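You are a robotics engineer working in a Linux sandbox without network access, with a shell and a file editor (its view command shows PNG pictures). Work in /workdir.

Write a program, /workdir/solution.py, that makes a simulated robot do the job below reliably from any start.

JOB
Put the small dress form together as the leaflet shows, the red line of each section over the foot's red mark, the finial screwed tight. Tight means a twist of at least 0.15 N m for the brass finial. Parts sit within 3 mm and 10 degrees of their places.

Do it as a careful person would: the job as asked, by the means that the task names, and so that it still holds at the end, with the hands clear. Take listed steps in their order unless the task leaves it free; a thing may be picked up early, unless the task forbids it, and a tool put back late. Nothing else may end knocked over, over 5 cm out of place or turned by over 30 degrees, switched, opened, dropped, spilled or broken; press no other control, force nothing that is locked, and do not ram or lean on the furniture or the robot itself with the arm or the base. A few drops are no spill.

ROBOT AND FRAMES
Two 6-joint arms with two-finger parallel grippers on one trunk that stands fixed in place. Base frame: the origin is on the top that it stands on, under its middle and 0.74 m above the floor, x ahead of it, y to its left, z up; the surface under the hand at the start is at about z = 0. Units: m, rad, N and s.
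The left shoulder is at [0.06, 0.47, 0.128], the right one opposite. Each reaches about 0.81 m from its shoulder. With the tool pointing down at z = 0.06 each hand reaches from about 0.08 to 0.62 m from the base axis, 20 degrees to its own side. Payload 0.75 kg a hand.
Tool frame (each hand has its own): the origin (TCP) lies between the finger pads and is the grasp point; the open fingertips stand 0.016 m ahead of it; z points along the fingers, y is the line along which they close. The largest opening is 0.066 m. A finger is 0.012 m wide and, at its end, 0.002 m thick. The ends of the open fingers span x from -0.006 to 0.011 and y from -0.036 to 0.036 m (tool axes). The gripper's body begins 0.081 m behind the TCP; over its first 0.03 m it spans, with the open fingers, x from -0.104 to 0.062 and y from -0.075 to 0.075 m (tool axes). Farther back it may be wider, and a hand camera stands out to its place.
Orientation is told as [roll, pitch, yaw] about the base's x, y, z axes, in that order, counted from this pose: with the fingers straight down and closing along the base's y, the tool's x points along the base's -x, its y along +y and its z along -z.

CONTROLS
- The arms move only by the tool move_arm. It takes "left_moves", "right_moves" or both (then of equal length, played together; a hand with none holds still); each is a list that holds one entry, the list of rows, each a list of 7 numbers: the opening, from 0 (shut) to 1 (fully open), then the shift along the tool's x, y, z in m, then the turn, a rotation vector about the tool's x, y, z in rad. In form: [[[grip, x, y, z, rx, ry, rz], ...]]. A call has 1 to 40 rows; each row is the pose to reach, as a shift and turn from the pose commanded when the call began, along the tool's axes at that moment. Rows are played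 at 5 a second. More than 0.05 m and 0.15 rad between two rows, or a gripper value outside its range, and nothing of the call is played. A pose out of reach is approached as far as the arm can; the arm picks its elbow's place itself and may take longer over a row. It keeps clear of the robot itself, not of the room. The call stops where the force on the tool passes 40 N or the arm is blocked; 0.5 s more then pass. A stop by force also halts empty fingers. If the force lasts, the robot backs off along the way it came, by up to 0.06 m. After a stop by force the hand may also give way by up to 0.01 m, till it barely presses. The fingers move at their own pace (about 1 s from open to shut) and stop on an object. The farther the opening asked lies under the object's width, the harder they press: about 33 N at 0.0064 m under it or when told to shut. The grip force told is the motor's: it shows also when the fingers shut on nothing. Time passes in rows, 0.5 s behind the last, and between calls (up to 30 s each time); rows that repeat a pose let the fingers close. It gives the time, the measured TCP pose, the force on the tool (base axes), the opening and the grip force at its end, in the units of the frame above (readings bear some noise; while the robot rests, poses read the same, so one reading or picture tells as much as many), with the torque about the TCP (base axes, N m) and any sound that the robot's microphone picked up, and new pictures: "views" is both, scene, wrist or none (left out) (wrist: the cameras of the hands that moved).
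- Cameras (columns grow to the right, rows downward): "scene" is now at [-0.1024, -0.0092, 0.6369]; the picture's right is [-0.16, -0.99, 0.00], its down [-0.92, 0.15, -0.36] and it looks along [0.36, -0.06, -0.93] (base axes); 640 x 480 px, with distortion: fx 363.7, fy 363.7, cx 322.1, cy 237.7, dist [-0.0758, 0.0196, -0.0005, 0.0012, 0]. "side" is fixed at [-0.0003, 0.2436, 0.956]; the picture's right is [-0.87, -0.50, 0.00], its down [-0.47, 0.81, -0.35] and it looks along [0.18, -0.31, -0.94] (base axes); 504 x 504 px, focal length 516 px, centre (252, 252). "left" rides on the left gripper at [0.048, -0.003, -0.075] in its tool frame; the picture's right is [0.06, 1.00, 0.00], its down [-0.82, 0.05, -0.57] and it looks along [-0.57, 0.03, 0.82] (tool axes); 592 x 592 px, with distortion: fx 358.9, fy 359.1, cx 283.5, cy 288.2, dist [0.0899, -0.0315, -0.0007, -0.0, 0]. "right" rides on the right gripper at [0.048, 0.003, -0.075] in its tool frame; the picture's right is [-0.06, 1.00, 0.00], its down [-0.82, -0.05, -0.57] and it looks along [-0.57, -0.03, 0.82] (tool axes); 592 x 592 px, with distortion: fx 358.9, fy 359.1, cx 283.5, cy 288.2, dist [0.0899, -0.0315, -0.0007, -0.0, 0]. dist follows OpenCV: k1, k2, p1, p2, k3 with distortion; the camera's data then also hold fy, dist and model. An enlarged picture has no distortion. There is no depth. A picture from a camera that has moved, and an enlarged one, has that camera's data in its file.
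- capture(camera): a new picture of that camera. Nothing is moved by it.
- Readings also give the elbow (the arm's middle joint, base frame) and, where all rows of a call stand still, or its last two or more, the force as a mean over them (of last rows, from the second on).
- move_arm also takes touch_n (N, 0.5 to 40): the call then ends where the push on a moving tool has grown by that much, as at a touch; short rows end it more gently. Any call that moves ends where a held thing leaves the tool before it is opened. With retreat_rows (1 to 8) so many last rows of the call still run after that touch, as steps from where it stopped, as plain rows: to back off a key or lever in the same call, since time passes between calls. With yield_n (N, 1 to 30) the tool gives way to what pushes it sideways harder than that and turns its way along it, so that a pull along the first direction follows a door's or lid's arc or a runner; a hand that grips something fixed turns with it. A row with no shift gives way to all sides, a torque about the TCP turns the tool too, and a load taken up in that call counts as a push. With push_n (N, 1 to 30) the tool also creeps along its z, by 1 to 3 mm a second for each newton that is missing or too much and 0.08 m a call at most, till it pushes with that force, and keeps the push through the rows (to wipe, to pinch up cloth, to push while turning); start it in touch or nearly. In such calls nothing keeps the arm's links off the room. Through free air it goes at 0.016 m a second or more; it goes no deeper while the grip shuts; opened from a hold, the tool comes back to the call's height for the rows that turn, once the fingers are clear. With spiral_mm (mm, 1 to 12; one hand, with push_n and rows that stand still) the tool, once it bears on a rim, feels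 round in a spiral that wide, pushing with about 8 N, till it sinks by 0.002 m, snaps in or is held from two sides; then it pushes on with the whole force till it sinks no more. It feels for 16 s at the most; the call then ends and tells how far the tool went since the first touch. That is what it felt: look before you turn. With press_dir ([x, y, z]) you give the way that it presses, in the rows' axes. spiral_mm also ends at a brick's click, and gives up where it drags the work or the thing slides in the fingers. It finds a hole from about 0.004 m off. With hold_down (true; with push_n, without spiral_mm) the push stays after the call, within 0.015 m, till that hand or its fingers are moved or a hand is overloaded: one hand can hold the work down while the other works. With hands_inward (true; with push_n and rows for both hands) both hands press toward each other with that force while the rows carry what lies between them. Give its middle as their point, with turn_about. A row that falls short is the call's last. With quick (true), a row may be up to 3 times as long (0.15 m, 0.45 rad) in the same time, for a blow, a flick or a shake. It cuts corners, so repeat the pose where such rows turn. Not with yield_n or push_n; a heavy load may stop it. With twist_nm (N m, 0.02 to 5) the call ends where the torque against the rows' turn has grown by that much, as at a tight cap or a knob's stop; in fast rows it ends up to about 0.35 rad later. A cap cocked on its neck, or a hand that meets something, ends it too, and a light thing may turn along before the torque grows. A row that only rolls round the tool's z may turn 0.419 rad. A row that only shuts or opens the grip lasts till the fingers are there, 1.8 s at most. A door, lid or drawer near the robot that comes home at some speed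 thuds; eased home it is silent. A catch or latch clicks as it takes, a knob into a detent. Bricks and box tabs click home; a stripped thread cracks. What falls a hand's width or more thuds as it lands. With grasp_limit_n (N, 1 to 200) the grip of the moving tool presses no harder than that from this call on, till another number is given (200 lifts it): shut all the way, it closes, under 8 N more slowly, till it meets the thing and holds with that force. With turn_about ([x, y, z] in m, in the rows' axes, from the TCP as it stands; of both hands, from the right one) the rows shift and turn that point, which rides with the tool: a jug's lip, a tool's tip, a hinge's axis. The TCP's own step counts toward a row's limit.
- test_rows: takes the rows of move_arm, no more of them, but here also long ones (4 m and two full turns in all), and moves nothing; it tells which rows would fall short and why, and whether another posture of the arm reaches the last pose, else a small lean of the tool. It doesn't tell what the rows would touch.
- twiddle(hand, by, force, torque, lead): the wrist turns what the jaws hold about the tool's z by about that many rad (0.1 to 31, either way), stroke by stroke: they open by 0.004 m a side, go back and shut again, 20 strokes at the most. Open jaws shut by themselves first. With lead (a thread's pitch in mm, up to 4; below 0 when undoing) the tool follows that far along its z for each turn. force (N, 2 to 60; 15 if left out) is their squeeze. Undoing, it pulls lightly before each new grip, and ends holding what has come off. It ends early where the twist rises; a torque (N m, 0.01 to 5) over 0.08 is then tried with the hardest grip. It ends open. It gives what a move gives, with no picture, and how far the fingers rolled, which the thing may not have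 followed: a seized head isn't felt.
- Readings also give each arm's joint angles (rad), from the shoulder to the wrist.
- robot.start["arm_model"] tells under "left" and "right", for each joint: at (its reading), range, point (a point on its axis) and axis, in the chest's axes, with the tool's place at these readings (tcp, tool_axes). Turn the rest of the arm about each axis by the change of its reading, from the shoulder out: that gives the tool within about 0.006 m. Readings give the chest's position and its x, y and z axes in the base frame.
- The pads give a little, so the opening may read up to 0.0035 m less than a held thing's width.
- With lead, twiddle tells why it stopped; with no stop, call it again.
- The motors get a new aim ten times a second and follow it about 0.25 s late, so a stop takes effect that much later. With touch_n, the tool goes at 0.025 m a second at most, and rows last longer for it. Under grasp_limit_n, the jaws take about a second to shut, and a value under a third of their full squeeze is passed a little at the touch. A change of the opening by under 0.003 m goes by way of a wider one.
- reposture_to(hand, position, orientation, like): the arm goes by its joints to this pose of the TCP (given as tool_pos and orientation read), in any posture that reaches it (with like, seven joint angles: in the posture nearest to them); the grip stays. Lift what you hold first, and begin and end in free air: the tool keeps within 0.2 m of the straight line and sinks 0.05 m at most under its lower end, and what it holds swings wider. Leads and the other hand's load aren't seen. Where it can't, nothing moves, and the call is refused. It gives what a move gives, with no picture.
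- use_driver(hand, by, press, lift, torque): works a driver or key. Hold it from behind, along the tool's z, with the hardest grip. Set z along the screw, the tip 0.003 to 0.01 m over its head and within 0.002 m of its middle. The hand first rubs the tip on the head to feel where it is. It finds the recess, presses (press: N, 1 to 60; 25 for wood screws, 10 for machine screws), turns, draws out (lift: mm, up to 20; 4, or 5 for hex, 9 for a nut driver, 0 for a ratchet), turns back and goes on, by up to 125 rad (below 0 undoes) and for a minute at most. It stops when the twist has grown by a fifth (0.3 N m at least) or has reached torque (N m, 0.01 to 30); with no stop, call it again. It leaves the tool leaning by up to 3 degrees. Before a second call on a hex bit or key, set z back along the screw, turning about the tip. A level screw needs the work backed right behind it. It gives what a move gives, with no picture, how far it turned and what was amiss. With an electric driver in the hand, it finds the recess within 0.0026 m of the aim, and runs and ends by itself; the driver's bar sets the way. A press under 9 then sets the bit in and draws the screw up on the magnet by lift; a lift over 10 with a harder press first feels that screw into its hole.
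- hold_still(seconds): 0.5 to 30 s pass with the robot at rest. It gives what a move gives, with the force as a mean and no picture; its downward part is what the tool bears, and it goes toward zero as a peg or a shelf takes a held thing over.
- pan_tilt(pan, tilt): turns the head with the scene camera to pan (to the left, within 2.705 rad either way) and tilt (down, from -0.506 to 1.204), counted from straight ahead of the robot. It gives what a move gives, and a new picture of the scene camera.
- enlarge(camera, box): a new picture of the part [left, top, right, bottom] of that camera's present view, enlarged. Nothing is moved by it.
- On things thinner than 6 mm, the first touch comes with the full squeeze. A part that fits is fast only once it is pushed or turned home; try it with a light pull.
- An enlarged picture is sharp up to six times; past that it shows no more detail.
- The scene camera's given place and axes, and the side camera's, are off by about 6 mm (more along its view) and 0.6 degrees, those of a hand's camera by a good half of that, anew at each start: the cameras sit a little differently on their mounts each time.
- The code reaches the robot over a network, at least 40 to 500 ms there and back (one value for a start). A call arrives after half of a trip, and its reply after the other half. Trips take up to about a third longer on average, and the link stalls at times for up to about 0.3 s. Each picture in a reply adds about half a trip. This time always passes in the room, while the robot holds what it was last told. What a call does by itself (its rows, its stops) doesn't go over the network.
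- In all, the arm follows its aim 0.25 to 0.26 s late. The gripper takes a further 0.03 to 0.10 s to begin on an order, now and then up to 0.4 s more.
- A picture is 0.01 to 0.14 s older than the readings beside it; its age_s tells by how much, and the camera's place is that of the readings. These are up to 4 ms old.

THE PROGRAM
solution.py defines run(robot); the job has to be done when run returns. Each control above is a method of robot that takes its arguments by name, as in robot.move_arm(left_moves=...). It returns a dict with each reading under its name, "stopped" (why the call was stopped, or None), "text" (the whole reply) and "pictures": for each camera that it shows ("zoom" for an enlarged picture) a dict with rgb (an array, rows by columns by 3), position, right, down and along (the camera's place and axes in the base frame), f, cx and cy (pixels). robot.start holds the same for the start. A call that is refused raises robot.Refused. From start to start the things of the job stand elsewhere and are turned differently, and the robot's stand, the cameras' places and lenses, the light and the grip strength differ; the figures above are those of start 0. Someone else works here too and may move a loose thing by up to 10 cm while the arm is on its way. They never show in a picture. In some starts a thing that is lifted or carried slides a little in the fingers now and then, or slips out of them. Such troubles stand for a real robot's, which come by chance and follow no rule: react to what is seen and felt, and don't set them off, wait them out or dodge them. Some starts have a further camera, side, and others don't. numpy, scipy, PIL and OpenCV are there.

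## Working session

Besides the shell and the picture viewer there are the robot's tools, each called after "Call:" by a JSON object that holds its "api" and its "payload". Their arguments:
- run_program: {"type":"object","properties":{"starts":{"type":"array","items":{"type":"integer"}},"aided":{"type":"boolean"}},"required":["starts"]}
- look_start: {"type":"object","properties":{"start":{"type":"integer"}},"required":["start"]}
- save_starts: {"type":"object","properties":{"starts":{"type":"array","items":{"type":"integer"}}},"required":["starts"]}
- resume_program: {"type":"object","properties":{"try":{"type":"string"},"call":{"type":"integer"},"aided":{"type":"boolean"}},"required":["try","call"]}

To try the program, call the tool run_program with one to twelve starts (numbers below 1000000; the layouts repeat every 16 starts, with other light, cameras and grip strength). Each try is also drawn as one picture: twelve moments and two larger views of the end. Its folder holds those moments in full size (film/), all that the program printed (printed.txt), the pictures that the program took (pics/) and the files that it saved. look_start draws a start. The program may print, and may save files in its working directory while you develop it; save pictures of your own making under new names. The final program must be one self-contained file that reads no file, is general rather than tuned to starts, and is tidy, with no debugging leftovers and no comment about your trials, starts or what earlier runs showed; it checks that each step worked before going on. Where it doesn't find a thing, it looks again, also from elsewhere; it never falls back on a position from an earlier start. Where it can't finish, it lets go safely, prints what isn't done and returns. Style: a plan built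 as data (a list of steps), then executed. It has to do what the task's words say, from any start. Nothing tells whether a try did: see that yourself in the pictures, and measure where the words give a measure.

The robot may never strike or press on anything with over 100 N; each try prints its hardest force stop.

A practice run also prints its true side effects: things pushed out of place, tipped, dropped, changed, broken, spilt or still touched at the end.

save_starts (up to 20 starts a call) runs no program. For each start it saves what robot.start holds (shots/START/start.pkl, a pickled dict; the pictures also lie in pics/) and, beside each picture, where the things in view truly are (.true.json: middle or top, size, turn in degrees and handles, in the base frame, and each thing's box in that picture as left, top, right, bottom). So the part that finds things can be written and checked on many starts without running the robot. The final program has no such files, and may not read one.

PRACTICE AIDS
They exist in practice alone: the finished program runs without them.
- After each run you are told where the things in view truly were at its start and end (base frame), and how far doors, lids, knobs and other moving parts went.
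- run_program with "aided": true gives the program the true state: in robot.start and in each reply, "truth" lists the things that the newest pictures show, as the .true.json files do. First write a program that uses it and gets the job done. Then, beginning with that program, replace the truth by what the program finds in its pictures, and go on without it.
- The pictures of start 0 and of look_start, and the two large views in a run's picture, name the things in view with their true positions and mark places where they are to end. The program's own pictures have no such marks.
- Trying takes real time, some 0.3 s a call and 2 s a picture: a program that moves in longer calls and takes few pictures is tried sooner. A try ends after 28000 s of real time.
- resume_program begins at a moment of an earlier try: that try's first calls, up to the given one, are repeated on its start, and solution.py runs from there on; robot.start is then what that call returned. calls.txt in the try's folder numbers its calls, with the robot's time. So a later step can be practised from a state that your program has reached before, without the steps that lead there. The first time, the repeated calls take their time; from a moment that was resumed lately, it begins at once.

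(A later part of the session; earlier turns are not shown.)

```bash
cd /workdir && export LC_ALL=C && cat > tools_n.sh <<'E'
#!/bin/sh
# notes of run $1 between calls $2 and $3, leaving out sightings of things other than those matching $4
awk -v a=$2 -v b=$3 '$1>=a && $1<=b' runs/$1/notes.txt | awk -v k="${4:-zzz}" '!/ see / || $4 ~ k' | cut -c1-135
E
chmod +x tools_n.sh; grep -n " FIT \|TROUBLE" runs/011_start16/notes.txt | cut -d: -f2; ./tools_n.sh 011_start16 60 85 'pole|foot'; grep "see.*waist" runs/011_start16/notes.txt | cut -c1-100 | head -60
```

```text
 40 FIT pole 193s
 75 TROUBLE the pole doesn't sit on its place
 75 TROUBLE the right hand has no free way
 75 TROUBLE the right hand has no free way
 75 TROUBLE the right hand has no free way
 75 FIT pole 295s
105 FIT column 365s
129 FIT hip 431s
183 FIT waist 562s
256 FIT bust 776s
302 FIT neck 896s
314 TROUBLE the neck can't be fitted as it is held
319 FIT neck 930s
353 FIT plate 1013s
427 TROUBLE the finial can't be fitted as it is held
 60   move right 1 to (140 -16 182) err (1.6 0.8 0.3)(0.6 -0.1 -0.1) F (0 -1 -2)
 61   move right 1 to (138 -17 182) err (-1.0 -0.8 -0.0)(-0.6 0.1 0.3) F (-2 -4 -1)
 61 LINE_UP right pole 251s
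 62    see hand pole True 0.93 n48 d2.1 (0.4 -0.0 0.0)(-0.0 -0.2 0.0)
 63    see scene foot True 0.82 n326 d0.4 (-0.1 0.0 0.2)(0.0 -0.0 -0.0)
 63    see scene pole True 0.90 n174 d2.2 (0.5 0.1 0.4)(0.1 0.8 0.6)
 64   move right 1 to (138 -16 173) err (-0.0 0.3 -4.6)(-0.7 0.5 -0.1) F (-0 -1 -1)
 65   move right 1 to (138 -16 177) err (0.6 0.6 -1.0)(0.0 -0.2 0.1) F (1 1 -1)
 66   move right 1 to (138 -16 178) err (0.4 0.7 -0.2)(0.0 -0.1 0.0) F (1 1 -1)
 67   move right 1 to (137 -17 180) err (-0.9 -0.6 2.2)(0.2 0.0 -0.0) F (-0 -0 -1)
 68   move right 1 to (138 -16 178) err (0.0 0.4 -0.2)(-0.2 0.1 0.0) F (1 0 -2)
 69   move right 1 to (138 -17 154) err (-0.0 0.1 0.2)(0.1 0.0 0.2) F (0 1 -1)
 69 LINE_UP right pole 272s
 70    see hand pole True 0.88 n49 d2.0 (0.2 -0.0 0.0)(-0.1 -0.0 -0.0)
 70   height pole (0.2 0.1 10.3)(0.0 0.0 0.1)
 71   move right 1 to (137 -16 144) err (-0.1 0.2 0.8)(0.1 -0.1 -0.1) F (0 2 -1)
 71 LET_GO right foot 277s
 72   grip right 30.0 -> 30.2
 73   move right 1 to (137 -17 202) err (-0.5 -0.4 -1.9)(-0.1 0.2 0.1) F (2 2 -0)
 75 CHECK_SEAT  pole 283s
 75    see hand pole True 0.80 n174 d9.0 (-0.6 -0.4 9.3)(-0.0 0.1 0.1)
 75    see scene foot True 0.67 n194 d1.9 (1.5 0.0 0.0)(0.1 0.2 -0.8)
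 75    see scene pole True 0.90 n278 d1.5 (-2.4 0.4 -2.4)(0.1 0.2 1.1)
 75   height pole (-3.2 0.8 7.5)(0.0 -0.2 1.4)
 75 TROUBLE the pole doesn't sit on its place
 75 RECOVER 284s
 75 TROUBLE the right hand has no free way
 75 TROUBLE the right hand has no free way
 75 TROUBLE the right hand has no free way
 75 FIT pole 295s
 75 CHECK_TABLE 295s
 77    see scene foot True 0.80 n141 d0.4 (-0.3 0.1 0.0)(0.0 0.0 0.2)
 77    see scene pole board True 0.93 n188 d0.5 (0.1 -0.1 -0.2)(0.1 -0.0 0.0)
 77   height pole (-2.9 0.8 7.6)(-0.0 -0.3 1.2)
 77 FETCH pole 303s
 77  choose pole right angle 56 (0.0 2.5 131.7) direct
 77 PICK  pole  304s
 77 APPROACH  pole 304s
 78   grip right 30.0 -> 30.2
 79   move right 2 to (180 -16 183) err (-0.3 -0.3 2.9)(0.4 -0.1 0.4) F (-1 -3 -1)
 80    see hand pole True 0.85 n235 d1.0 first 0.72 (1.3 -0.5 -6.9)(-0.1 -1.9 0.6)
 80    see hand pole board None 0.39 n37 d1.0 (-0.8 0.7 0.7)(-0.8 0.1 -0.1)
 81   move right 1 to (180 -14 175) err (-1.0 0.9 -0.4)(0.1 0.2 -0.1) F (-2 -3 -2)
 82   move right 1 to (137 -17 142) err (0.7 -0.8 -1.1)(-0.2 0.1 0.1) F (-1 -3 -2)
 83   move right 1 to (135 -16 142) err (-1.5 0.3 -0.8)(-0.0 -0.0 0.3) F (0 2 -1)
 84   move right 1 to (136 -15 143) err (-0.1 1.0 -0.2)(-0.0 -0.0 -0.3) F (-0 -0 -0)
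 85   move right 1 to (136 -16 144) err (-0.1 -0.0 0.6)(-0.0 -0.1 -0.2) F (-1 -1 -1)
 17    see hand waist True 0.78 n17 d1.8 (0.0 0.3 -0.9)(0.1 0.2 0.1)
 22    see hand waist None 0.43 n23 d1.2 (-0.7 -0.6 0.1)(-0.6 -0.4 0.4)
 24    see hand waist False 0.40 n55 d2.2 (-0.2 -0.2 0.2)(-0.2 -0.1 -0.6)
 35    see hand waist True 0.75 n106 d1.1 (-0.1 0.4 -1.3)(0.0 0.3 0.1)
 37    see hand waist True 0.73 n109 d1.5 (-2.2 0.8 -0.3)(0.1 0.2 0.1)
 42    see scene waist True 0.81 n85 d0.7 (-0.2 0.1 -0.1)(0.0 -0.1 -0.0)
107    see scene waist True 0.78 n78 d0.5 (-0.0 -0.0 -0.0)(0.0 -0.0 -0.0)
110    see hand waist True 0.76 n65 d0.6 (-0.1 0.2 0.2)(0.1 0.0 0.2)
131    see scene waist True 0.73 n73 d4.8 (0.1 -1.2 -1.8)(2.0 -1.5 -0.4)
131    see scene waist True 0.73 n73 d0.5 (1.0 -0.2 -1.8)(-2.7 -3.5 179.5)
151    see scene waist True 0.69 n75 d3.6 (0.6 -0.1 -0.9)(0.0 -0.2 -0.2)
185    see scene waist True 0.71 n75 d3.2 (0.3 -0.1 -0.5)(-0.1 -0.0 -0.0)
188    see hand waist True 0.67 n189 d3.0 first 0.66 (-3.4 0.0 3.7)(0.2 0.1 -0.2)
196    see hand waist True 0.71 n185 d1.9 first 0.71 (1.0 0.6 -0.1)(-1.1 0.7 -1.4)
198    see hand waist True 0.60 n186 d1.0 first 0.60 (0.0 0.0 0.0)(0.1 0.1 -0.1)
203    see hand waist True 0.62 n185 d1.9 first 0.62 (0.3 0.5 -0.9)(-1.8 2.5 0.7)
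206    see scene waist True 0.68 n89 d0.6 (-0.1 0.0 -0.0)(-0.1 0.0 0.2)
209    see hand waist True 0.79 n187 d0.6 first 0.64 (-0.4 0.7 0.4)(-0.6 0.7 -5.4)
217    see hand waist True 0.77 n112 d1.9 first 0.76 (2.4 0.5 0.5)(1.4 -0.1 -2.5)
219    see hand waist True 0.77 n97 d1.2 first 0.76 (0.1 0.4 -0.5)(-0.6 -0.5 -0.8)
220    see scene waist True 0.47 n161 d0.7 (-0.7 0.1 -0.4)(-0.6 -0.0 1.5)
222    see hand waist True 0.74 n98 d1.0 first 0.72 (0.1 0.2 -0.1)(-0.2 -0.2 -0.4)
227    see hand waist True 0.76 n96 d1.1 first 0.74 (0.0 0.0 -0.0)(-0.1 -0.2 -0.3)
230    see hand waist True 0.78 n97 d1.1 first 0.73 (0.0 0.0 -0.1)(-0.1 -0.1 -0.2)
231    see scene waist False 0.44 n176 d0.6 (0.2 -0.6 0.5)(0.3 0.6 1.0)
233    see hand waist True 0.78 n94 d1.1 first 0.76 (0.0 0.0 -0.0)(0.0 -0.1 -0.1)
237    see hand waist True 0.74 n91 d1.1 first 0.74 (0.0 0.0 0.0)(0.0 -0.0 -0.2)
240    see hand waist True 0.78 n97 d1.1 first 0.78 (0.0 -0.2 0.1)(0.2 0.2 -0.3)
241    see scene waist True 0.54 n157 d0.7 (0.0 -0.1 0.2)(0.2 0.4 0.4)
243    see hand waist True 0.77 n93 d1.0 first 0.77 (0.0 -0.1 0.1)(0.2 -0.2 -0.2)
250    see hand waist True 0.79 n97 d1.1 first 0.78 (0.0 0.1 -0.0)(-0.0 -0.0 -0.2)
255    see hand waist True 0.80 n126 d2.6 (0.8 0.1 -0.1)(0.3 0.6 2.9)
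255    see scene waist True 0.59 n141 d0.7 (-0.1 -0.1 -0.0)(-0.2 -0.1 1.2)
281    see hand waist True 0.96 n77 d4.0 (-2.9 -0.6 0.0)(0.2 -1.1 0.3)
281    see hand waist True 0.96 n77 d0.6 (-1.8 -0.6 0.0)(-1.6 0.4 -179.9)
291    see scene waist True 1.00 n40 d1.6 (1.4 0.7 -0.0)(-0.5 0.9 0.1)
301    see hand waist True 0.89 n38 d1.3 (-0.2 -0.2 0.2)(0.4 -0.1 -0.6)
391    see scene waist None 0.16 n16 d0.5 (0.2 -0.2 0.0)(0.1 -0.0 -0.3)
```

```bash
cd /workdir && export LC_ALL=C && n=$(grep -m1 TROUBLE runs/011_start20/notes.txt | awk '{print $1}'); ./tools_n.sh 011_start20 $((n-8)) $((n+10)) 'waist'; python - <<'E'
import pickle,numpy as np
L=pickle.load(open('runs/011_start20/log.pkl','rb'))
for i,(n,k,r) in enumerate(L['replies']):
    if 138<i<165 and 'left_joint angles' in r: print(i+1,n,len(k.get('left_moves',[[]])[0]),np.round(r['left_joint angles'],2),np.round(r['left_tool_pos'],3),r['left_ft_force'],r['stopped'], [l for l in r['text'].split('\n') if not l.startswith(('left','right','chest','head','clock'))])
E
```

```text
144 CHECK_SEAT  hip 459s
144   height hip (-0.2 0.3 0.5)(0.2 -0.1 0.4)
145   move right 2 to (331 -471 280) err (0.9 -0.4 1.1)(0.1 -0.4 0.1) F (2 -0 1)
145 FIT waist 464s
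145 CHECK_TABLE 464s
147    see scene waist True 0.87 n95 d0.5 (-0.0 -0.0 0.0)(0.0 -0.0 0.0)
147 FETCH waist 467s
147  choose waist left angle -15 (-0.5 -0.8 23.9) (139 200 8)
147 PICK  waist  469s
147 APPROACH  waist 469s
148   grip left 65.7 -> 66.0
149   move left 1 to (61 305 85) err (-1.1 -0.6 0.5)(-0.3 0.2 -0.1) F (0 0 0)
150    see hand waist True 0.64 n185 d0.7 first 0.62 (0.4 -0.2 -0.1)(-0.0 0.1 0.0)
151 TROUBLE the left hand is held up
151 RECOVER 480s
151 TROUBLE the left hand has no free way
151 TROUBLE the left hand has no free way
151 TROUBLE the left hand has no free way
151 FIT waist 487s
151 CHECK_TABLE 487s
153 FETCH waist 492s
153  choose waist left angle 15 (-0.5 -0.8 23.9) (100 241 8)
153 PICK  waist  496s
153 APPROACH  waist 496s
154   grip left 65.7 -> 66.0
156 TROUBLE the left hand is held up
156 RECOVER 507s
157 TROUBLE the left hand is held up
157 FIT waist 512s
157 CHECK_TABLE 512s
159    see scene waist True 0.90 n94 d0.5 (-0.0 -0.0 -0.0)(0.0 -0.0 0.0)
159 FETCH waist 514s
159  choose waist left angle -45 (-1.4 -0.8 23.4) (100 239 8)
159 PICK  waist  516s
159 APPROACH  waist 516s
160   grip left 65.7 -> 66.0
161 TROUBLE the left hand is held up
161 RECOVER 523s
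140 move_arm 0 [ 0.02 -0.29  0.    1.71  0.    1.7  -0.03] [0.333 0.463 0.278] [-0.6, 0.2, -0.2] None []
141 move_arm 0 [ 0.02 -0.29  0.    1.71  0.    1.7  -0.03] [0.333 0.463 0.278] [-0.6, 0.6, 0.0] None []
142 move_arm 0 [ 0.02 -0.29  0.    1.71  0.    1.7  -0.03] [0.333 0.463 0.278] [-1.3, 0.0, -0.6] None []
145 move_arm 0 [ 0.02 -0.29  0.    1.71  0.    1.7  -0.03] [0.333 0.463 0.278] [-0.1, -0.2, -0.2] None []
148 move_arm 3 [ 0.02 -0.29  0.    1.71  0.    1.7  -0.03] [0.333 0.463 0.278] [0.4, -1.2, 0.5] None []
149 move_arm 34 [ 1.82 -0.41  0.    2.5  -0.22  1.2  -0.87] [0.056 0.298 0.084] [0.4, 0.3, 0.2] None []
151 move_arm 11 [ 1.78 -0.34  0.    2.6  -0.24  1.03 -0.87] [0.067 0.303 0.046] [-0.9, -0.8, 2.7] None []
154 move_arm 3 [ 1.78 -0.33  0.    2.6  -0.24  1.03 -0.87] [0.068 0.304 0.045] [0.1, -0.7, 0.9] None []
155 move_arm 27 [ 1.74 -0.31  0.    2.34  0.47  0.69  0.14] [-0.052  0.162  0.131] [-0.6, -3.1, -0.3] None []
156 move_arm 27 [ 1.84 -0.41  0.    2.47 -0.21  1.26  2.28] [0.055 0.299 0.094] [-0.5, 0.0, 0.1] None []
157 move_arm 24 [ 0.03 -0.29  0.    1.66 -0.01  1.75 -0.02] [0.33  0.463 0.293] [-0.5, 0.4, -0.6] None []
160 move_arm 3 [ 0.03 -0.29  0.    1.66 -0.01  1.75 -0.02] [0.33  0.463 0.294] [0.1, -0.5, -0.3] None []
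161 move_arm 40 [ 2.16  0.02  0.    2.31 -0.39  1.52 -0.46] [0.03  0.291 0.079] [-0.7, -0.4, 0.2] None []
162 move_arm 39 [ 0.04 -0.29  0.    1.66 -0.01  1.75 -0.01] [0.33  0.462 0.294] [0.5, -0.7, -0.1] None []
165 move_arm 3 [ 0.04 -0.29  0.    1.66 -0.01  1.75 -0.01] [0.329 0.462 0.294] [-0.2, -0.4, -0.2] None []
```

```bash
cd /workdir && export LC_ALL=C && for s in 23 22 26; do echo == $s; n=$(grep -m1 "TROUBLE the column isn" runs/011_start$s/notes.txt | awk '{print $1}'); ./tools_n.sh 011_start$s $((n-4)) $((n+3)) 'column'; done; echo; n=$(grep -m1 "TROUBLE" runs/011_start23/notes.txt | awk '{print $1}'); ./tools_n.sh 011_start23 $((n-6)) $((n+14)) 'pole|foot'; n=$(grep -m1 "TROUBLE the hip" runs/011_start17/notes.txt | awk '{print $1}'); ./tools_n.sh 011_start17 $((n-6)) $((n+3)) 'pole|foot|hip'
```

```text
== 23
112    see scene column True 0.59 n79 d0.7 (0.0 0.0 -0.2)(-0.1 -0.0 -0.0)
112 FETCH column 487s
112  choose column left angle 56 (-2.9 1.7 21.2) direct
112 PICK  column  490s
112 APPROACH  column 490s
113   grip left 50.0 -> 49.9
114   move left 2 to (-58 197 52) err (-0.9 0.7 0.5)(-0.1 -0.1 0.3) F (2 1 -0)
115    see hand column False 0.31 n156 d1.3 first 0.15 (6.5 9.2 7.2)(0.0 9.1 6.2)
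115    cand column 0.08
115   find column False (-9 186 17) tilt 0
115 TROUBLE the column isn't where it was
115 RECOVER 504s
116   move left 2 to (328 471 278) err (-1.6 1.1 0.4)(0.1 -0.0 -0.0) F (-1 1 -1)
116 FIT column 510s
116 CHECK_TABLE 510s
== 22
 90    cand column 0.58
 90    see hand column True 0.67 n42 d5.0 first 0.62 (0.2 -1.0 -0.2)(0.2 -0.9 -0.1)
 90   find column True (105 -122 33) tilt 10
 91   move left 1 to (330 469 278) err (-0.1 -1.3 -0.0)(-0.0 -0.3 0.0) F (-2 -1 -2)
 91 FETCH column 321s
 91  choose column right angle 56 (2.3 2.3 21.2) direct
 91 PICK  column  323s
 91 APPROACH  column 323s
 92   grip right 50.0 -> 50.2
 93   move right 2 to (59 -134 70) err (1.0 -0.7 1.4)(-0.0 -0.1 -0.1) F (0 0 0)
 94    see hand column False 0.28 n194 d3.7 first 0.19 (0.4 -7.8 -4.9)(2.6 -0.6 3.2)
 94    cand column 0.28
 94   find column False (105 -123 33) tilt 10
 94 TROUBLE the column isn't where it was
 94 RECOVER 337s
 95   move right 1 to (330 -469 278) err (0.4 1.0 0.1)(0.1 0.0 0.1) F (-1 -0 -1)
 95 FIT column 344s
 95 CHECK_TABLE 344s
== 26
106    cand column 0.80
106   find column True (252 90 -10) tilt 10
107   move left 1 to (330 470 277) err (0.3 -0.2 -1.1)(0.1 0.2 -0.1) F (-1 0 -1)
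107 FETCH column 424s
107  choose column left angle 56 (0.9 -3.2 21.2) direct
107 PICK  column  427s
107 APPROACH  column 427s
108   grip left 50.0 -> 50.1
109   move left 1 to (267 137 51) err (-0.4 0.4 0.1)(0.1 -0.1 0.0) F (-0 -1 -0)
110    see hand column False 0.41 n187 d1.0 first 0.25 (0.4 -0.6 2.9)(4.5 2.3 -0.9)
110    cand column 0.34
110   find column False (238 98 17) tilt 0
110 TROUBLE the column isn't where it was
110 RECOVER 440s
111   move left 1 to (330 470 278) err (0.4 -0.3 -0.4)(-0.1 -0.1 0.2) F (1 -1 1)
111 FIT column 445s
111 CHECK_TABLE 445s

 59   move right 1 to (188 3 153) err (0.2 -0.3 1.3)(-0.1 -0.2 0.0) F (0 -0 -2)
 59 LINE_UP right pole 270s
 60    see hand pole True 0.93 n54 d2.6 (0.4 -0.0 -0.0)(0.0 0.6 0.0)
 60   height pole (-0.3 -0.4 11.3)(-0.0 0.4 0.0)
 61   move right 1 to (188 3 143) err (-0.3 0.1 1.1)(-0.1 -0.1 0.3) F (-0 3 2)
 61 LET_GO right foot 277s
 62   grip right 30.0 -> 30.1
 63   move right 1 to (188 3 200) err (0.2 0.3 -2.5)(-0.3 -0.0 0.2) F (-1 4 0)
 65 CHECK_SEAT  pole 286s
 65    see hand pole False 0.38 n225 d9.0 (12.1 -13.5 -2.2)(0.8 5.5 1.6)
 65 TROUBLE the pole doesn't sit on its place
 65 RECOVER 286s
 66   move right 1 to (332 -471 280) err (2.1 -1.0 1.6)(-0.0 -0.1 -0.0) F (0 -0 0)
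 66 FIT pole 295s
 66 FIND_ON_BASE pole 295s
 67    see scene foot False 0.05 n300 d3.0 (0.0 2.2 0.0)(-0.0 -0.0 0.0)
 67 CHECK_TABLE 299s
 69    see scene foot False 0.05 n171 d3.0 (-0.2 2.6 -0.0)(-0.0 0.0 0.0)
 69    see scene pole board True 0.92 n189 d0.7 (-0.0 0.0 0.1)(-0.0 0.0 0.0)
 75    see scene foot False 0.03 n349 d3.0 (0.2 4.1 0.0)(-0.0 -0.0 0.0)
 75    see scene foot True 0.65 n319 d3.0 first 0.03 (17.3 -36.5 0.0)(0.1 0.0 7.2)
 75    cand pole 0.32
 75   find pole False (190 3 147) tilt 0
 75    cand plate 0.77
 76    cand plate 0.55
 76   find plate True (215 -112 19) tilt 21
 76    cand finial 0.51
 77    cand finial 0.51
 77   find finial True (288 -30 17) tilt 2
 77 SEARCH pole 335s
 78   move left 1 to (156 105 148) err (0.2 1.0 0.6)(-0.2 -0.1 0.1) F (-1 2 -1)
 79    see hand foot True 0.60 n251 d0.8 (-0.3 0.5 -0.4)(0.1 0.0 -0.1)
 79    see hand pole board True 0.78 n138 d0.7 (-0.1 -0.0 -0.2)(0.0 -0.0 -0.0)
 79    cand pole 0.23
 79   find pole False (190 3 147) tilt 0
122    see hand hip True 0.76 n118 d1.1 first 0.76 (-0.0 -0.0 -0.0)(0.1 -0.0 0.0)
122   height hip (1.4 -1.3 185.4)(-0.4 0.0 0.2)
123   move left 1 to (194 -79 110) err (0.5 -0.9 5.6)(-0.5 0.1 0.2) F (-1 0 -1)
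124   move left 1 to (194 -79 107) err (0.4 -0.7 2.4)(-0.3 0.0 -0.1) F (1 1 -1)
124 LET_GO left pole 442s
125   grip left 66.0 -> 66.0
126   move left 1 to (195 -31 133) err (0.7 -1.0 -0.2)(-0.2 0.3 -0.1) F (1 -2 -1)
128 CHECK_SEAT  hip 448s
128    see hand pole True 0.93 n138 d2.4 (-0.6 0.7 0.1)(-0.2 -0.3 -0.0)
128    see hand hip True 0.62 n134 d2.6 (1.3 5.4 2.0)(-3.4 1.8 2.5)
128    see scene foot True 0.83 n165 d1.1 (-0.6 -0.2 0.1)(-0.0 0.0 -0.2)
128    see scene pole True 0.77 n142 d0.7 (0.1 0.5 0.0)(-0.2 -0.0 -1.1)
128    see scene hip False 0.57 n243 d0.7 (-1.6 -3.8 -1.9)(1.7 -1.1 -2.0)
128   height hip (0.9 2.6 3.7)(-3.3 1.9 2.7)
128 TROUBLE the hip doesn't sit on its place
128 RECOVER 448s
129   move left 2 to (330 471 280) err (0.4 0.7 2.1)(0.2 -0.6 0.3) F (1 0 0)
129 FIT hip 454s
129 CHECK_TABLE 454s
131    see scene foot True 0.78 n109 d0.3 (0.0 -0.0 0.0)(-0.0 -0.0 -0.0)
131    see scene pole board True 0.96 n187 d0.4 (0.0 0.0 -0.0)(0.0 0.0 0.0)
131   height hip (0.9 2.7 3.7)(-3.3 1.9 2.7)
131 FETCH hip 456s
131  choose hip right angle 62 (1.8 1.2 23.9) direct
131 PICK  hip  457s
131 APPROACH  hip 457s
```

```bash
cd /workdir && export LC_ALL=C && for s in 22 26 23 17; do echo == $s; awk '$1<=17' runs/011_start$s/notes.txt | grep "cand\|find\|see scene" | grep "plate\|column\|neck\|finial" | cut -c1-100; done; ./tools_n.sh 011_start22 60 90 column | grep -v move
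```

```text
== 22
 11    cand plate 0.83
 12    cand plate 0.87
 12   find plate True (336 164 23) tilt 1
 12    cand column 0.85
 13    cand column 0.14
 13   find column False (0 0 18) tilt 0
 13    cand finial 0.69
 14    cand finial 0.86
 14   find finial True (224 -102 42) tilt 2
 14    cand neck 0.86
 15    cand neck 0.90
 15   find neck True (317 99 29) tilt 0
== 26
 11    cand plate 0.77
 12    cand plate 0.72
 12    see scene plate True 0.74 n197 d3.1 first 0.70 (0.1 -0.1 -0.3)(-1.2 -1.1 -0.5)
 12   find plate True (119 63 35) tilt 16
 12    cand column 0.57
 13    cand column 0.33
 13   find column False (0 0 18) tilt 0
 13    cand finial 0.97
 14    cand finial 0.84
 14   find finial True (68 -237 31) tilt 0
 14    cand neck 0.89
 15    cand neck 0.95
 15   find neck True (164 -351 15) tilt 0
== 23
 11    cand plate 0.79
 12    cand plate 0.58
 12    see scene plate True 0.66 n200 d3.4 first 0.63 (-0.3 0.1 0.6)(-0.0 -0.5 0.1)
 12   find plate True (214 -95 20) tilt 22
 12    cand column 0.66
 13    cand column 0.54
 13    see scene column True 0.92 n162 d3.2 first 0.62 (-1.1 -2.5 -2.4)(-13.0 4.4 7.8)
 13   find column True (-7 203 -15) tilt 2
 13    cand finial 0.70
 14    cand finial 0.73
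 14    see scene finial True 0.80 n96 d3.2 (0.1 0.0 -0.1)(-0.1 0.1 0.4)
 14   find finial True (291 -22 14) tilt 1
 14    cand neck 0.81
 15    cand neck 0.90
 15   find neck True (164 103 11) tilt 1
== 17
 11    cand plate 0.77
 12    cand plate 0.86
 12   find plate True (249 54 11) tilt 1
 12    cand column 0.84
 13    cand column 0.93
 13   find column True (337 -130 24) tilt 1
 13    cand finial 0.89
 14    cand finial 0.86
 14   find finial True (83 -73 18) tilt 2
 14    cand neck 0.85
 15    cand neck 0.91
 15   find neck True (117 -252 22) tilt 1
 60 SLIDE_ON right pole 229s
 60 BRING_OVER right pole  229s
 61 LINE_UP right pole 237s
 64 LINE_UP right pole 248s
 72 LINE_UP right pole 268s
 73   height pole (0.4 0.2 10.7)(-0.0 0.1 0.1)
 74 LET_GO right foot 273s
 75   grip right 30.0 -> 30.2
 78 CHECK_SEAT  pole 281s
 78   height pole (0.2 0.4 1.1)(-0.0 -0.5 -0.1)
 79 FIT column 287s
 79 CHECK_TABLE 287s
 87    cand column 0.78
 88    cand column 0.17
 88   find column False (0 0 18) tilt 0
 88 SEARCH column 305s
 90    cand column 0.58
 90    see hand column True 0.67 n42 d5.0 first 0.62 (0.2 -1.0 -0.2)(0.2 -0.9 -0.1)
 90   find column True (105 -122 33) tilt 10
```

```bash
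cd /workdir && ls && wc -l src/* && cat build.sh && cat src/a_head.py src/b_shapes.py src/bb_belief.py src/c_things.py
```

```text
__pycache__
build.sh
exp
old
pics
runs
shots
solution.py
src
start0
tmp
tools_m.py
tools_n.sh
   120 src/a_head.py
   156 src/b_shapes.py
    93 src/bb_belief.py
    82 src/c_things.py
   209 src/e_fit.py
   117 src/f_find.py
   106 src/g_arm.py
   181 src/h_hand.py
   105 src/i_room.py
   197 src/j_cell.py
   176 src/k_holds.py
   191 src/m_work.py
   273 src/p_form.py
    51 src/z_plan.py
  2057 total
#!/bin/sh
export LC_ALL=C
if [ "$1" = final ]; then cat src/*.py > solution.py; else cat src/*.py $1 exp/wrap.py > solution.py; fi
python -m py_compile solution.py
"""Assembles the small dress form as its leaflet shows."""
import itertools
from collections.abc import Callable
from contextlib import suppress
from dataclasses import dataclass
from functools import cached_property

import cv2
import numpy as np
from scipy.interpolate import PchipInterpolator
from scipy.sparse.csgraph import dijkstra
from scipy.spatial import cKDTree
from scipy.spatial.transform import Rotation

MM = 0.001
DEG = np.pi / 180
UP = np.array([0.0, 0.0, 1.0])


# ---------------------------------------------------------------- geometry

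def turn(vector):
    return cv2.Rodrigues(np.asarray(vector, float))[0]


def turn_of(R):
    return Rotation.from_matrix(R).as_rotvec()


def about_x(angle):
    c, s = np.cos(angle), np.sin(angle)
    return np.array([[1, 0, 0], [0, c, -s], [0, s, c]])


def about_y(angle):
    c, s = np.cos(angle), np.sin(angle)
    return np.array([[c, 0, s], [0, 1, 0], [-s, 0, c]])


def about_z(angle):
    c, s = np.cos(angle), np.sin(angle)
    return np.array([[c, -s, 0], [s, c, 0], [0, 0, 1]])


def pose(R=None, p=(0, 0, 0)):
    T = np.eye(4)
    if R is not None:
        T[:3, :3] = R
    T[:3, 3] = p
    return T


def inverse(T):
    return pose(T[:3, :3].T, -T[:3, :3].T @ T[:3, 3])


def apply(T, points):
    return np.asarray(points) @ T[:3, :3].T + T[:3, 3]


def shifted(T, shift):
    return pose(T[:3, :3], T[:3, 3] + shift)


def nudged(T, twist):
    """T after a shift and a turn about its own origin, both in base axes."""
    return pose(turn(twist[3:]) @ T[:3, :3], T[:3, 3] + twist[:3])


def twist_between(A, B):
    return np.r_[B[:3, 3] - A[:3, 3], turn_of(B[:3, :3] @ A[:3, :3].T)]


def norm(v):
    return np.linalg.norm(v, axis=-1)


def unit(v):
    v = np.asarray(v, float)
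    return v / np.maximum(norm(v), 1e-12)[..., None]


def wrap(angle, period=2 * np.pi):
    return (angle + period / 2) % period - period / 2


def heading(v):
    return np.arctan2(v[1], v[0])


def level(angle):
    return np.array([np.cos(angle), np.sin(angle), 0.0])


def angle_between(a, b):
    return np.arccos(np.clip(unit(a) @ unit(b), -1, 1))


def swing(a, b):
    """The smallest rotation that takes direction a to direction b."""
    return turn(unit(np.cross(a, b)) * angle_between(a, b))


def lever(reach):
    """Carries a twist about one point over to a point that lies so far from it."""
    L = np.eye(6)
    L[:3, 3:] = np.cross(reach, np.eye(3))
    return L


def scatter(T, shift, tilt, about):
    """The covariance of T's twist, if it may shift along and turn about the axes of another pose."""
    G = lever(T[:3, 3] - about[:3, 3]) @ np.kron(np.eye(2), about[:3, :3])
    return G * np.r_[np.broadcast_to(shift, 3), np.broadcast_to(tilt, 3)] ** 2 @ G.T


def widest(covariance, reach):
    """The largest spread, in m, that a twist's covariance gives a point so far from its origin."""
    L = lever(reach)[:3]
    return np.sqrt(np.linalg.eigvalsh(L @ covariance @ L.T)[-1])


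# ---------------------------------------------------------------- shapes

def thinned(points, spacing):
    points = points.reshape(-1, 3)
    return points[np.unique(np.round(points / spacing), axis=0, return_index=True)[1]]


class Lathe:
    """A round or oval solid. Rings in mm: z, half width, then half depths to the front (-y) and the back."""

    def __init__(self, rings, sharp=(), power=2.0):
        rings = np.array([(list(r) + [r[1]] * 2)[:4] for r in rings], float) * MM
        breaks = sorted({0, len(rings) - 1, *sharp})
        self.power, self.skins, profile = power, [], []
        angles = np.linspace(0, 2 * np.pi, 96, endpoint=False)
        for first, last in zip(breaks, breaks[1:]):
            part = rings[first:last + 1]
            along = np.r_[0, np.cumsum(norm(np.diff(part[:, :2], axis=0)))]
            dense = PchipInterpolator(along, part)(np.linspace(0, along[-1], int(along[-1] / MM) + 3))
            points = self.surface(dense, angles)
            around = np.roll(points, -1, 1) - np.roll(points, 1, 1)
            self.skins.append((points, unit(np.cross(around, np.gradient(points, axis=0))), unit(around)))
            profile.append(dense)
        self.profile = np.vstack(profile)
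        below = [np.tile(-UP, (len(angles), 1))] + [skin[1][-1] for skin in self.skins]
        above = [skin[1][0] for skin in self.skins] + [np.tile(UP, (len(angles), 1))]
        rims = [(skin[0][0], skin[2][0]) for skin in self.skins] + [(self.skins[-1][0][-1], self.skins[-1][2][-1])]
        self.edges = np.vstack([np.stack([*rim, a, b], 1) for rim, a, b in zip(rims, below, above)])
        wide = self.profile.max(0)
        self.box = np.array([[-wide[1], -wide[2], rings[0, 0]], [wide[1], wide[3], rings[-1, 0]]])

    def surface(self, rings, angles):
        c, s = np.cos(angles), np.sin(angles)
        scale = (abs(c) ** self.power + abs(s) ** self.power) ** (-1 / self.power)
        x, y = rings[:, 1:2] * c * scale, np.where(s < 0, rings[:, 2:3], rings[:, 3:4]) * s * scale
        return np.stack([x, y, rings[:, :1] + 0 * x], -1)

    def depth(self, X):
        """About how deep points lie inside; negative outside."""
        x, y, z = np.moveaxis(X, -1, 0)
        wide, front, back = (np.interp(z, self.profile[:, 0], self.profile[:, k]) for k in (1, 2, 3))
        deep = np.where(y < 0, front, back)
        radius = (abs(x / wide) ** self.power + abs(y / deep) ** self.power) ** (1 / self.power)
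        return np.minimum((1 - radius) * deep, np.minimum(z - self.box[0, 2], self.box[1, 2] - z))

    def outline(self, eye):
        """Points where the smooth sides turn away from the eye, and the outline's direction there."""
        found = []
        for points, normals, _ in self.skins:
            facing = np.sum(normals * (eye - points), -1)
            for axis in (0, 1):
                beside = np.roll(facing, -1, axis)
                cross = facing * beside < 0
                if axis == 0:
                    cross[-1] = False
                t = (facing[cross] / (facing[cross] - beside[cross]))[:, None]
                X, N = (a[cross] * (1 - t) + np.roll(a, -1, axis)[cross] * t for a in (points, normals))
                found.append(np.stack([X, unit(np.cross(N, eye - X)), N, N], 1))
        return np.vstack(found)

    def cloud(self, spacing):
        """Points on the convex hull."""
        z, sizes = self.profile[:, 0], self.profile[:, 1:]
        heights = np.linspace(z[0], z[-1], int(np.ptp(z) / MM) + 2)
        t = (heights[:, None, None] - z[:, None]) / (z - z[:, None] + 1e-12)
        chords = sizes[:, None] + t[..., None] * (sizes - sizes[:, None])
        hull = np.c_[heights, np.where((abs(t - 0.5) < 0.501)[..., None], chords, 0).max((1, 2))]
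        ends = [hull[k] * [1, s, s, s] for k in (0, -1) for s in np.arange(0, 1, MM / hull[k, 1])]
        return thinned(self.surface(np.vstack([hull, ends]), np.arange(0, 2 * np.pi, 0.02)), spacing)


class Prism:
    """A solid of rectangular rings in mm: z and a half width, or z, x0, x1, y0, y1."""

    def __init__(self, rings, hollow=False):
        self.rings = np.array([r if len(r) == 5 else (r[0], -r[1], r[1], -r[1], r[1]) for r in rings], float) * MM
        corners = np.array([[(x0, y0, z), (x1, y0, z), (x1, y1, z), (x0, y1, z)] for z, x0, x1, y0, y1 in self.rings])
        around = np.roll(corners, -1, 1) - corners
        sides = unit(np.cross(around[:-1], np.diff(corners, axis=0))) * (-1 if hollow else 1)
        faces = np.concatenate([np.tile(-UP, (1, 4, 1)), sides, np.tile(UP, (1, 4, 1))])
        lines = [(corners[i, k], around[i, k], faces[i, k], faces[i + 1, k])
                 for i in range(len(corners)) for k in range(4)]
        if not hollow:
            lines += [(corners[i, k], corners[i + 1, k] - corners[i, k], sides[i, k - 1], sides[i, k])
                      for i in range(len(sides)) for k in range(4)]
        self.edges = np.array([(start + run * (j + 0.5) / n, unit(run), a, b) for start, run, a, b in lines
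                               for n in [int(np.clip(norm(run) / MM, 1, 150))] for j in range(n)])
        self.corners, self.box = corners, np.array([corners.min((0, 1)), corners.max((0, 1))])

    def side_depth(self, X):
        x, y, z = np.moveaxis(X, -1, 0)
        x0, x1, y0, y1 = (np.interp(z, self.rings[:, 0], self.rings[:, k]) for k in (1, 2, 3, 4))
        return np.minimum(np.minimum(x - x0, x1 - x), np.minimum(y - y0, y1 - y))

    def depth(self, X):
        return np.minimum(self.side_depth(X), np.minimum(X[..., 2] - self.box[0, 2], self.box[1, 2] - X[..., 2]))

    def outline(self, eye):
        return np.zeros((0, 4, 3))

    def cloud(self, spacing):
        """Points on the faces."""
        c = self.corners
        sides = [(c[i, k - 1], c[i, k], c[i + 1, k], c[i + 1, k - 1]) for i in range(len(c) - 1) for k in range(4)]
        points = []
        for a, b, d, e in [c[0], c[-1], *sides]:
            u = np.linspace(0, 1, int(max(norm(b - a), norm(d - e)) / spacing) + 2)[:, None, None]
            v = np.linspace(0, 1, int(norm(e - a) / spacing) + 2)[:, None]
            points.append(((a + u * (b - a)) * (1 - v) + (e + u * (d - e)) * v).reshape(-1, 3))
        return thinned(np.vstack(points), spacing / 2)


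class Shape:
    """Solids with perhaps a square hole along z and a red line down the front of the first solid."""

    def __init__(self, solids, hole=None, red=0.0, spacing=2.5 * MM):
        self.solids, self.hole, self.red = solids, hole, np.zeros((0, 4, 3))
        edges = [s.edges for s in solids] + ([hole.edges] if hole else [])
        if red:
            angles = -np.pi / 2 + np.array([-red, 0, red])
            band = solids[0].surface(solids[0].profile, angles)
            run = unit(np.gradient(band, axis=0))
            normal = unit(np.cross([1, 0, 0], run[:, 1]))
            left, self.red, right = (np.stack([band[:, k], run[:, k], normal, normal], 1) for k in range(3))
            edges += [left, right]
        self.edges = np.vstack(edges)
        self.box = np.array([np.min([s.box[0] for s in solids], 0), np.max([s.box[1] for s in solids], 0)])
        self.middle = self.box.mean(0)
        self.corners = np.array(list(itertools.product(*self.box.T)))
        self.height = self.box[1, 2]
        self.cloud = np.vstack([s.cloud(spacing) for s in solids])

    def facing(self, eye):
        """The edges and outlines that face the eye: rows of point, direction and the normals of both faces."""
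        toward = unit(eye - self.edges[:, 0])
        front = np.sum(self.edges[:, 2:] * toward[:, None], -1).max(1) > 0.05
        return np.vstack([self.edges[front]] + [s.outline(eye) for s in self.solids])

    def hides(self, X, eye, margin):
        """Which of the points lie behind this shape, grown by the margin, as seen from the eye."""
        hidden = np.zeros(len(X), bool)
        ray = eye - X + 1e-9
        steps = np.linspace(0.1, 1, 18) ** 2
        for solid in self.solids:
            ends = (solid.box + [[-margin], [margin]] - X[:, None]) / ray[:, None]
            near, far = np.maximum(ends.min(1).max(1), 0), np.minimum(ends.max(1).min(1), 1)
            rows = np.flatnonzero((far > near) & ~hidden)
            if len(rows):
                P = X[rows, None] + ray[rows, None] * (near[rows, None] + (far - near)[rows, None] * steps)[..., None]
                depth = solid.depth(P)
                if self.hole and margin < 0:
                    depth = np.minimum(depth, -self.hole.side_depth(P))
                hidden[rows] = depth.max(1) > -margin
        return hidden


# ---------------------------------------------------------------- what is believed of all poses

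class Frame:
    """A pose that rides on its parent's. Its unknowns are a twist in its own axes."""
    size = 6

    def __init__(self, local, parent=None):
        self.local, self.parent = local, parent

    @property
    def T(self):
        return self.local if self.parent is None else self.parent.T @ self.local

    def slopes(self):
        return np.kron(np.eye(2), self.T[:3, :3])

    def nudge(self, step):
        self.local = self.local @ pose(turn(step[3:]), step[:3])


class Belief:
    """A Kalman filter over the errors of the arms and cameras and the poses of the things."""

    def __init__(self):
        self.slots, self.P = {}, np.zeros((0, 0))

    def add(self, frame, spreads=0.0):
        self.slots[frame] = slice(len(self.P), len(self.P) + frame.size)
        self.P = np.pad(self.P, (0, frame.size))
        self.fade(frame, 0, spreads)
        return frame

    def slopes(self, frame, seen_from=None):
        """How the frame's twist, or its twist relative to another frame, changes with the unknowns."""
        J, origin = np.zeros((6, len(self.P))), frame.T[:3, 3]
        for link, sign in ((frame, 1), (seen_from, -1)):
            while link:
                J[:, self.slots[link]] += sign * lever(origin - link.T[:3, 3]) @ link.slopes()
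                link = link.parent
        return J

    def covariance(self, frame, seen_from=None):
        J = self.slopes(frame, seen_from)
        return J @ self.P @ J.T

    def doubt(self, frame, seen_from, point):
        """The largest spread, in m, of a point of the frame relative to the other frame."""
        return widest(self.covariance(frame, seen_from), frame.T[:3, :3] @ point)

    def loosen(self, frame, shift, tilt, about):
        own = frame.slopes()
        self.P[self.slots[frame], self.slots[frame]] += own.T @ scatter(frame.T, shift, tilt, about) @ own

    def fade(self, frame, kept, spreads=0.0):
        """Lets what is known of the frame give way to fresh errors of these spreads."""
        slot = self.slots[frame]
        self.P[slot] *= kept
        self.P[:, slot] *= kept
        self.P[slot, slot] += np.eye(frame.size) * np.square(spreads) * (1 - kept ** 2)

    def put(self, frame, T, parent=None):
        """Forgets what was known of the frame, and sets its pose."""
        self.fade(frame, 0)
        frame.parent, frame.local = parent, T if parent is None else inverse(parent.T) @ T

    def attach(self, frame, parent):
        """Lets the frame ride on another parent from now on."""
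        F, T = np.eye(len(self.P)), frame.T
        F[self.slots[frame]] = frame.slopes().T @ self.slopes(frame, parent)
        self.P = F @ self.P @ F.T
        frame.parent, frame.local = parent, T if parent is None else inverse(parent.T) @ T

    def fuse(self, frame, seen_from, T, weight, pull=0.0):
        """Takes in that the frame lies at T, or a pull away, were the other frame right. The weight may be singular."""
        relative = T if seen_from is None else inverse(seen_from.T) @ T
        moved = np.zeros(len(self.P))
        for _ in range(3):
            J = self.slopes(frame, seen_from)
            gain = self.P @ J.T @ np.linalg.inv(np.eye(6) + weight @ J @ self.P @ J.T)
            miss = twist_between(frame.T, relative if seen_from is None else seen_from.T @ relative)
            step = gain @ (weight @ (miss + J @ moved) + pull) - moved
            for link, slot in self.slots.items():
                link.nudge(step[slot])
            moved += step
        self.P = self.P - gain @ weight @ J @ self.P
        self.P = (self.P + self.P.T) / 2

    def pin(self, frame, seen_from, T, shift, tilt, about):
        """Takes in that the frame lies at T, to within these spreads along and about the axes of another pose."""
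        G = np.linalg.inv(lever(frame.T[:3, 3] - about[:3, 3]) @ np.kron(np.eye(2), about[:3, :3]))
        self.fuse(frame, seen_from, T, G.T / np.r_[np.broadcast_to(shift, 3), np.broadcast_to(tilt, 3)] ** 2 @ G)


# ---------------------------------------------------------------- the things on the table
# Each has z up its axis from its underside, and its front (the red line) toward -y.

def bored(rings, sharp=(), power=2.0, red=0.0, floor=None):
    top = rings[-1][0]
    mouth = [(0, 7.9), (1.5, 6.4)] if floor is None else [(floor, 6.4)]
    return Shape([Lathe(rings, sharp, power)], Prism([*mouth, (top - 1.5, 6.4), (top, 7.9)], hollow=True), red)


SHAPES = {
    "foot": bored([(0, 57.7), (7.8, 58), (12, 55.1), (15.7, 38.1), (21.6, 21.8), (25.9, 17.9), (40, 18)],
                  sharp=(1, 2, 5), red=0.1, floor=12),
    "pole": Shape([Prism([(0, 4.5), (3, 6), (258.2, 6), (261.8, 3.1)]), Lathe([(30, 17), (34, 17)]),
                   Lathe([(261.8, 2.9), (272.3, 2.9)])]),
    "column": bored([(0, 16), (3.8, 16), (7, 12.5), (12, 14.2), (18, 14.8), (24, 14.3), (29, 12.2), (32, 16), (36, 16)],
                    sharp=(1, 2, 6, 7)),
    "hip": bored([(0, 43.1, 26.7, 28.1), (9.9, 43.2, 26.5, 28.8), (19.8, 43.2, 26.5, 29), (29.7, 42, 26.2, 25.4),
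                  (39.5, 39.4, 25.5, 23.3), (50, 35.1, 24.1, 23.6)], power=2.34, red=0.09),
    "waist": bored([(0, 35.1, 24.1, 23.5), (8.9, 31.6, 22.7, 19.8), (18.8, 29.6, 21.9, 19.9), (29.7, 31, 22.6, 20.7),
                    (42, 34.1, 24.9, 22.1)], power=2.34, red=0.09),
    "bust": bored([(0, 34.1, 24.9, 22), (9.9, 36, 29.1, 22.6), (21.8, 37.4, 32, 23.4), (33.6, 39, 30.3, 23.6),
                   (44.5, 41.5, 25.3, 22.7), (52.4, 45.1, 21, 19.7), (57.4, 44.4, 18.5, 18.2), (62.3, 39.5, 16.5, 16.7),
                   (66.3, 31.6, 15.3, 15.6), (71, 16.9, 14, 14.6)], power=2.34, red=0.09),
    "neck": bored([(0, 13.5), (10, 12.6), (20, 13.6)]),
    "plate": bored([(0, 15), (0.8, 15.9), (8, 16), (9, 15)], sharp=(1, 2)),
    "finial": Shape([Lathe([(0, 9.7), (3, 10), (5.3, 8.1), (9, 11.4), (13, 13.4), (17, 13.1), (20, 13.2), (23, 10.3),
                            (26, 6), (30.4, 2.3)], sharp=(1, 2))]),
    "section board": Shape([Prism([(0.3, -95, 95, -135, 135), (7.8, -95, 95, -135, 135)])], spacing=4 * MM),
    "pole board": Shape([Prism([(0.3, -85, 85, -145, 145), (7.8, -85, 85, -145, 145)])], spacing=4 * MM),
    "leaflet": Shape([Prism([(0, -210, 210, -95, -94), (265, -210, 210, 52, 53)])], spacing=8 * MM),
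}
RESTS = Shape([Prism([(z + end, -20, 20, -20, -6) for end in (-6, 6)]) for z in (78.5, 214.5)])  # in the pole's frame

# Brightness, redness and yellowness as logarithms relative to the table's: lowest and highest.
COLOURS = {
    "black": ((-2.0, -0.14, -0.13), (-0.35, 0.04, 0.05)),
    "wood": ((-0.4, 0.12, 0.18), (0.5, 0.25, 0.34)),
    "canvas": ((-0.55, -0.01, 0.065), (0.45, 0.09, 0.17)),
    "dark wood": ((-1.2, 0.14, 0.06), (-0.3, 0.45, 0.33)),
    "brass": ((-1.0, 0.13, 0.38), (0.4, 0.4, 1.5)),
    "red": ((-1.2, 0.5, -0.2), (0.3, 2.0, 0.3)),
    "paper": ((0.25, -0.06, -0.14), (1.2, 0.06, 0.06)),
    "steel": ((-0.7, -0.08, -0.1), (0.8, 0.05, 0.04)),
}


@dataclass
class Looks:
    """The colour that marks a thing and all that it shows, the tilts it can rest in and its turns to try (degrees)."""
    mark: str
    colours: tuple
    tilts: tuple
    turns: range


BOARD = Looks("wood", ("wood", "canvas"), (0,), range(0, 180, 2))
SECTION = Looks("canvas", ("canvas", "wood", "red", "black"), (0, 90, -90, 180), range(0, 360, 18))
TURNED_WOOD = Looks("dark wood", ("dark wood", "black"), (0, 90), range(0, 180, 18))
LOOKS = {
    "foot": Looks("black", ("black", "red"), (0,), range(0, 360, 10)),
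    "pole": Looks("brass", ("steel", "brass"), (90,), range(0, 360, 2)),
    "bust": SECTION, "hip": SECTION, "waist": SECTION, "plate": TURNED_WOOD, "column": TURNED_WOOD,
    "finial": Looks("brass", ("brass",), (0, 76, 139), range(0, 360, 24)),
    "neck": Looks("canvas", ("canvas", "wood", "black"), (0, 90), range(0, 180, 18)),
    "section board": BOARD, "pole board": BOARD,
    "leaflet": Looks("paper", ("paper",), (0,), range(-150, -30, 3)),
}
FLAT = ("foot", "section board", "pole board", "leaflet")
TABLE = np.array([[-0.07, -0.55], [0.66, 0.55]])


class Thing(Frame):
    def __init__(self, name):
        super().__init__(np.eye(4))
        self.name, self.shape, self.looks = name, SHAPES[name], LOOKS[name]
        self.found, self.front, self.failed = False, 0.0, []

    @property
    def middle(self):
        return apply(self.T, self.shape.middle)
```

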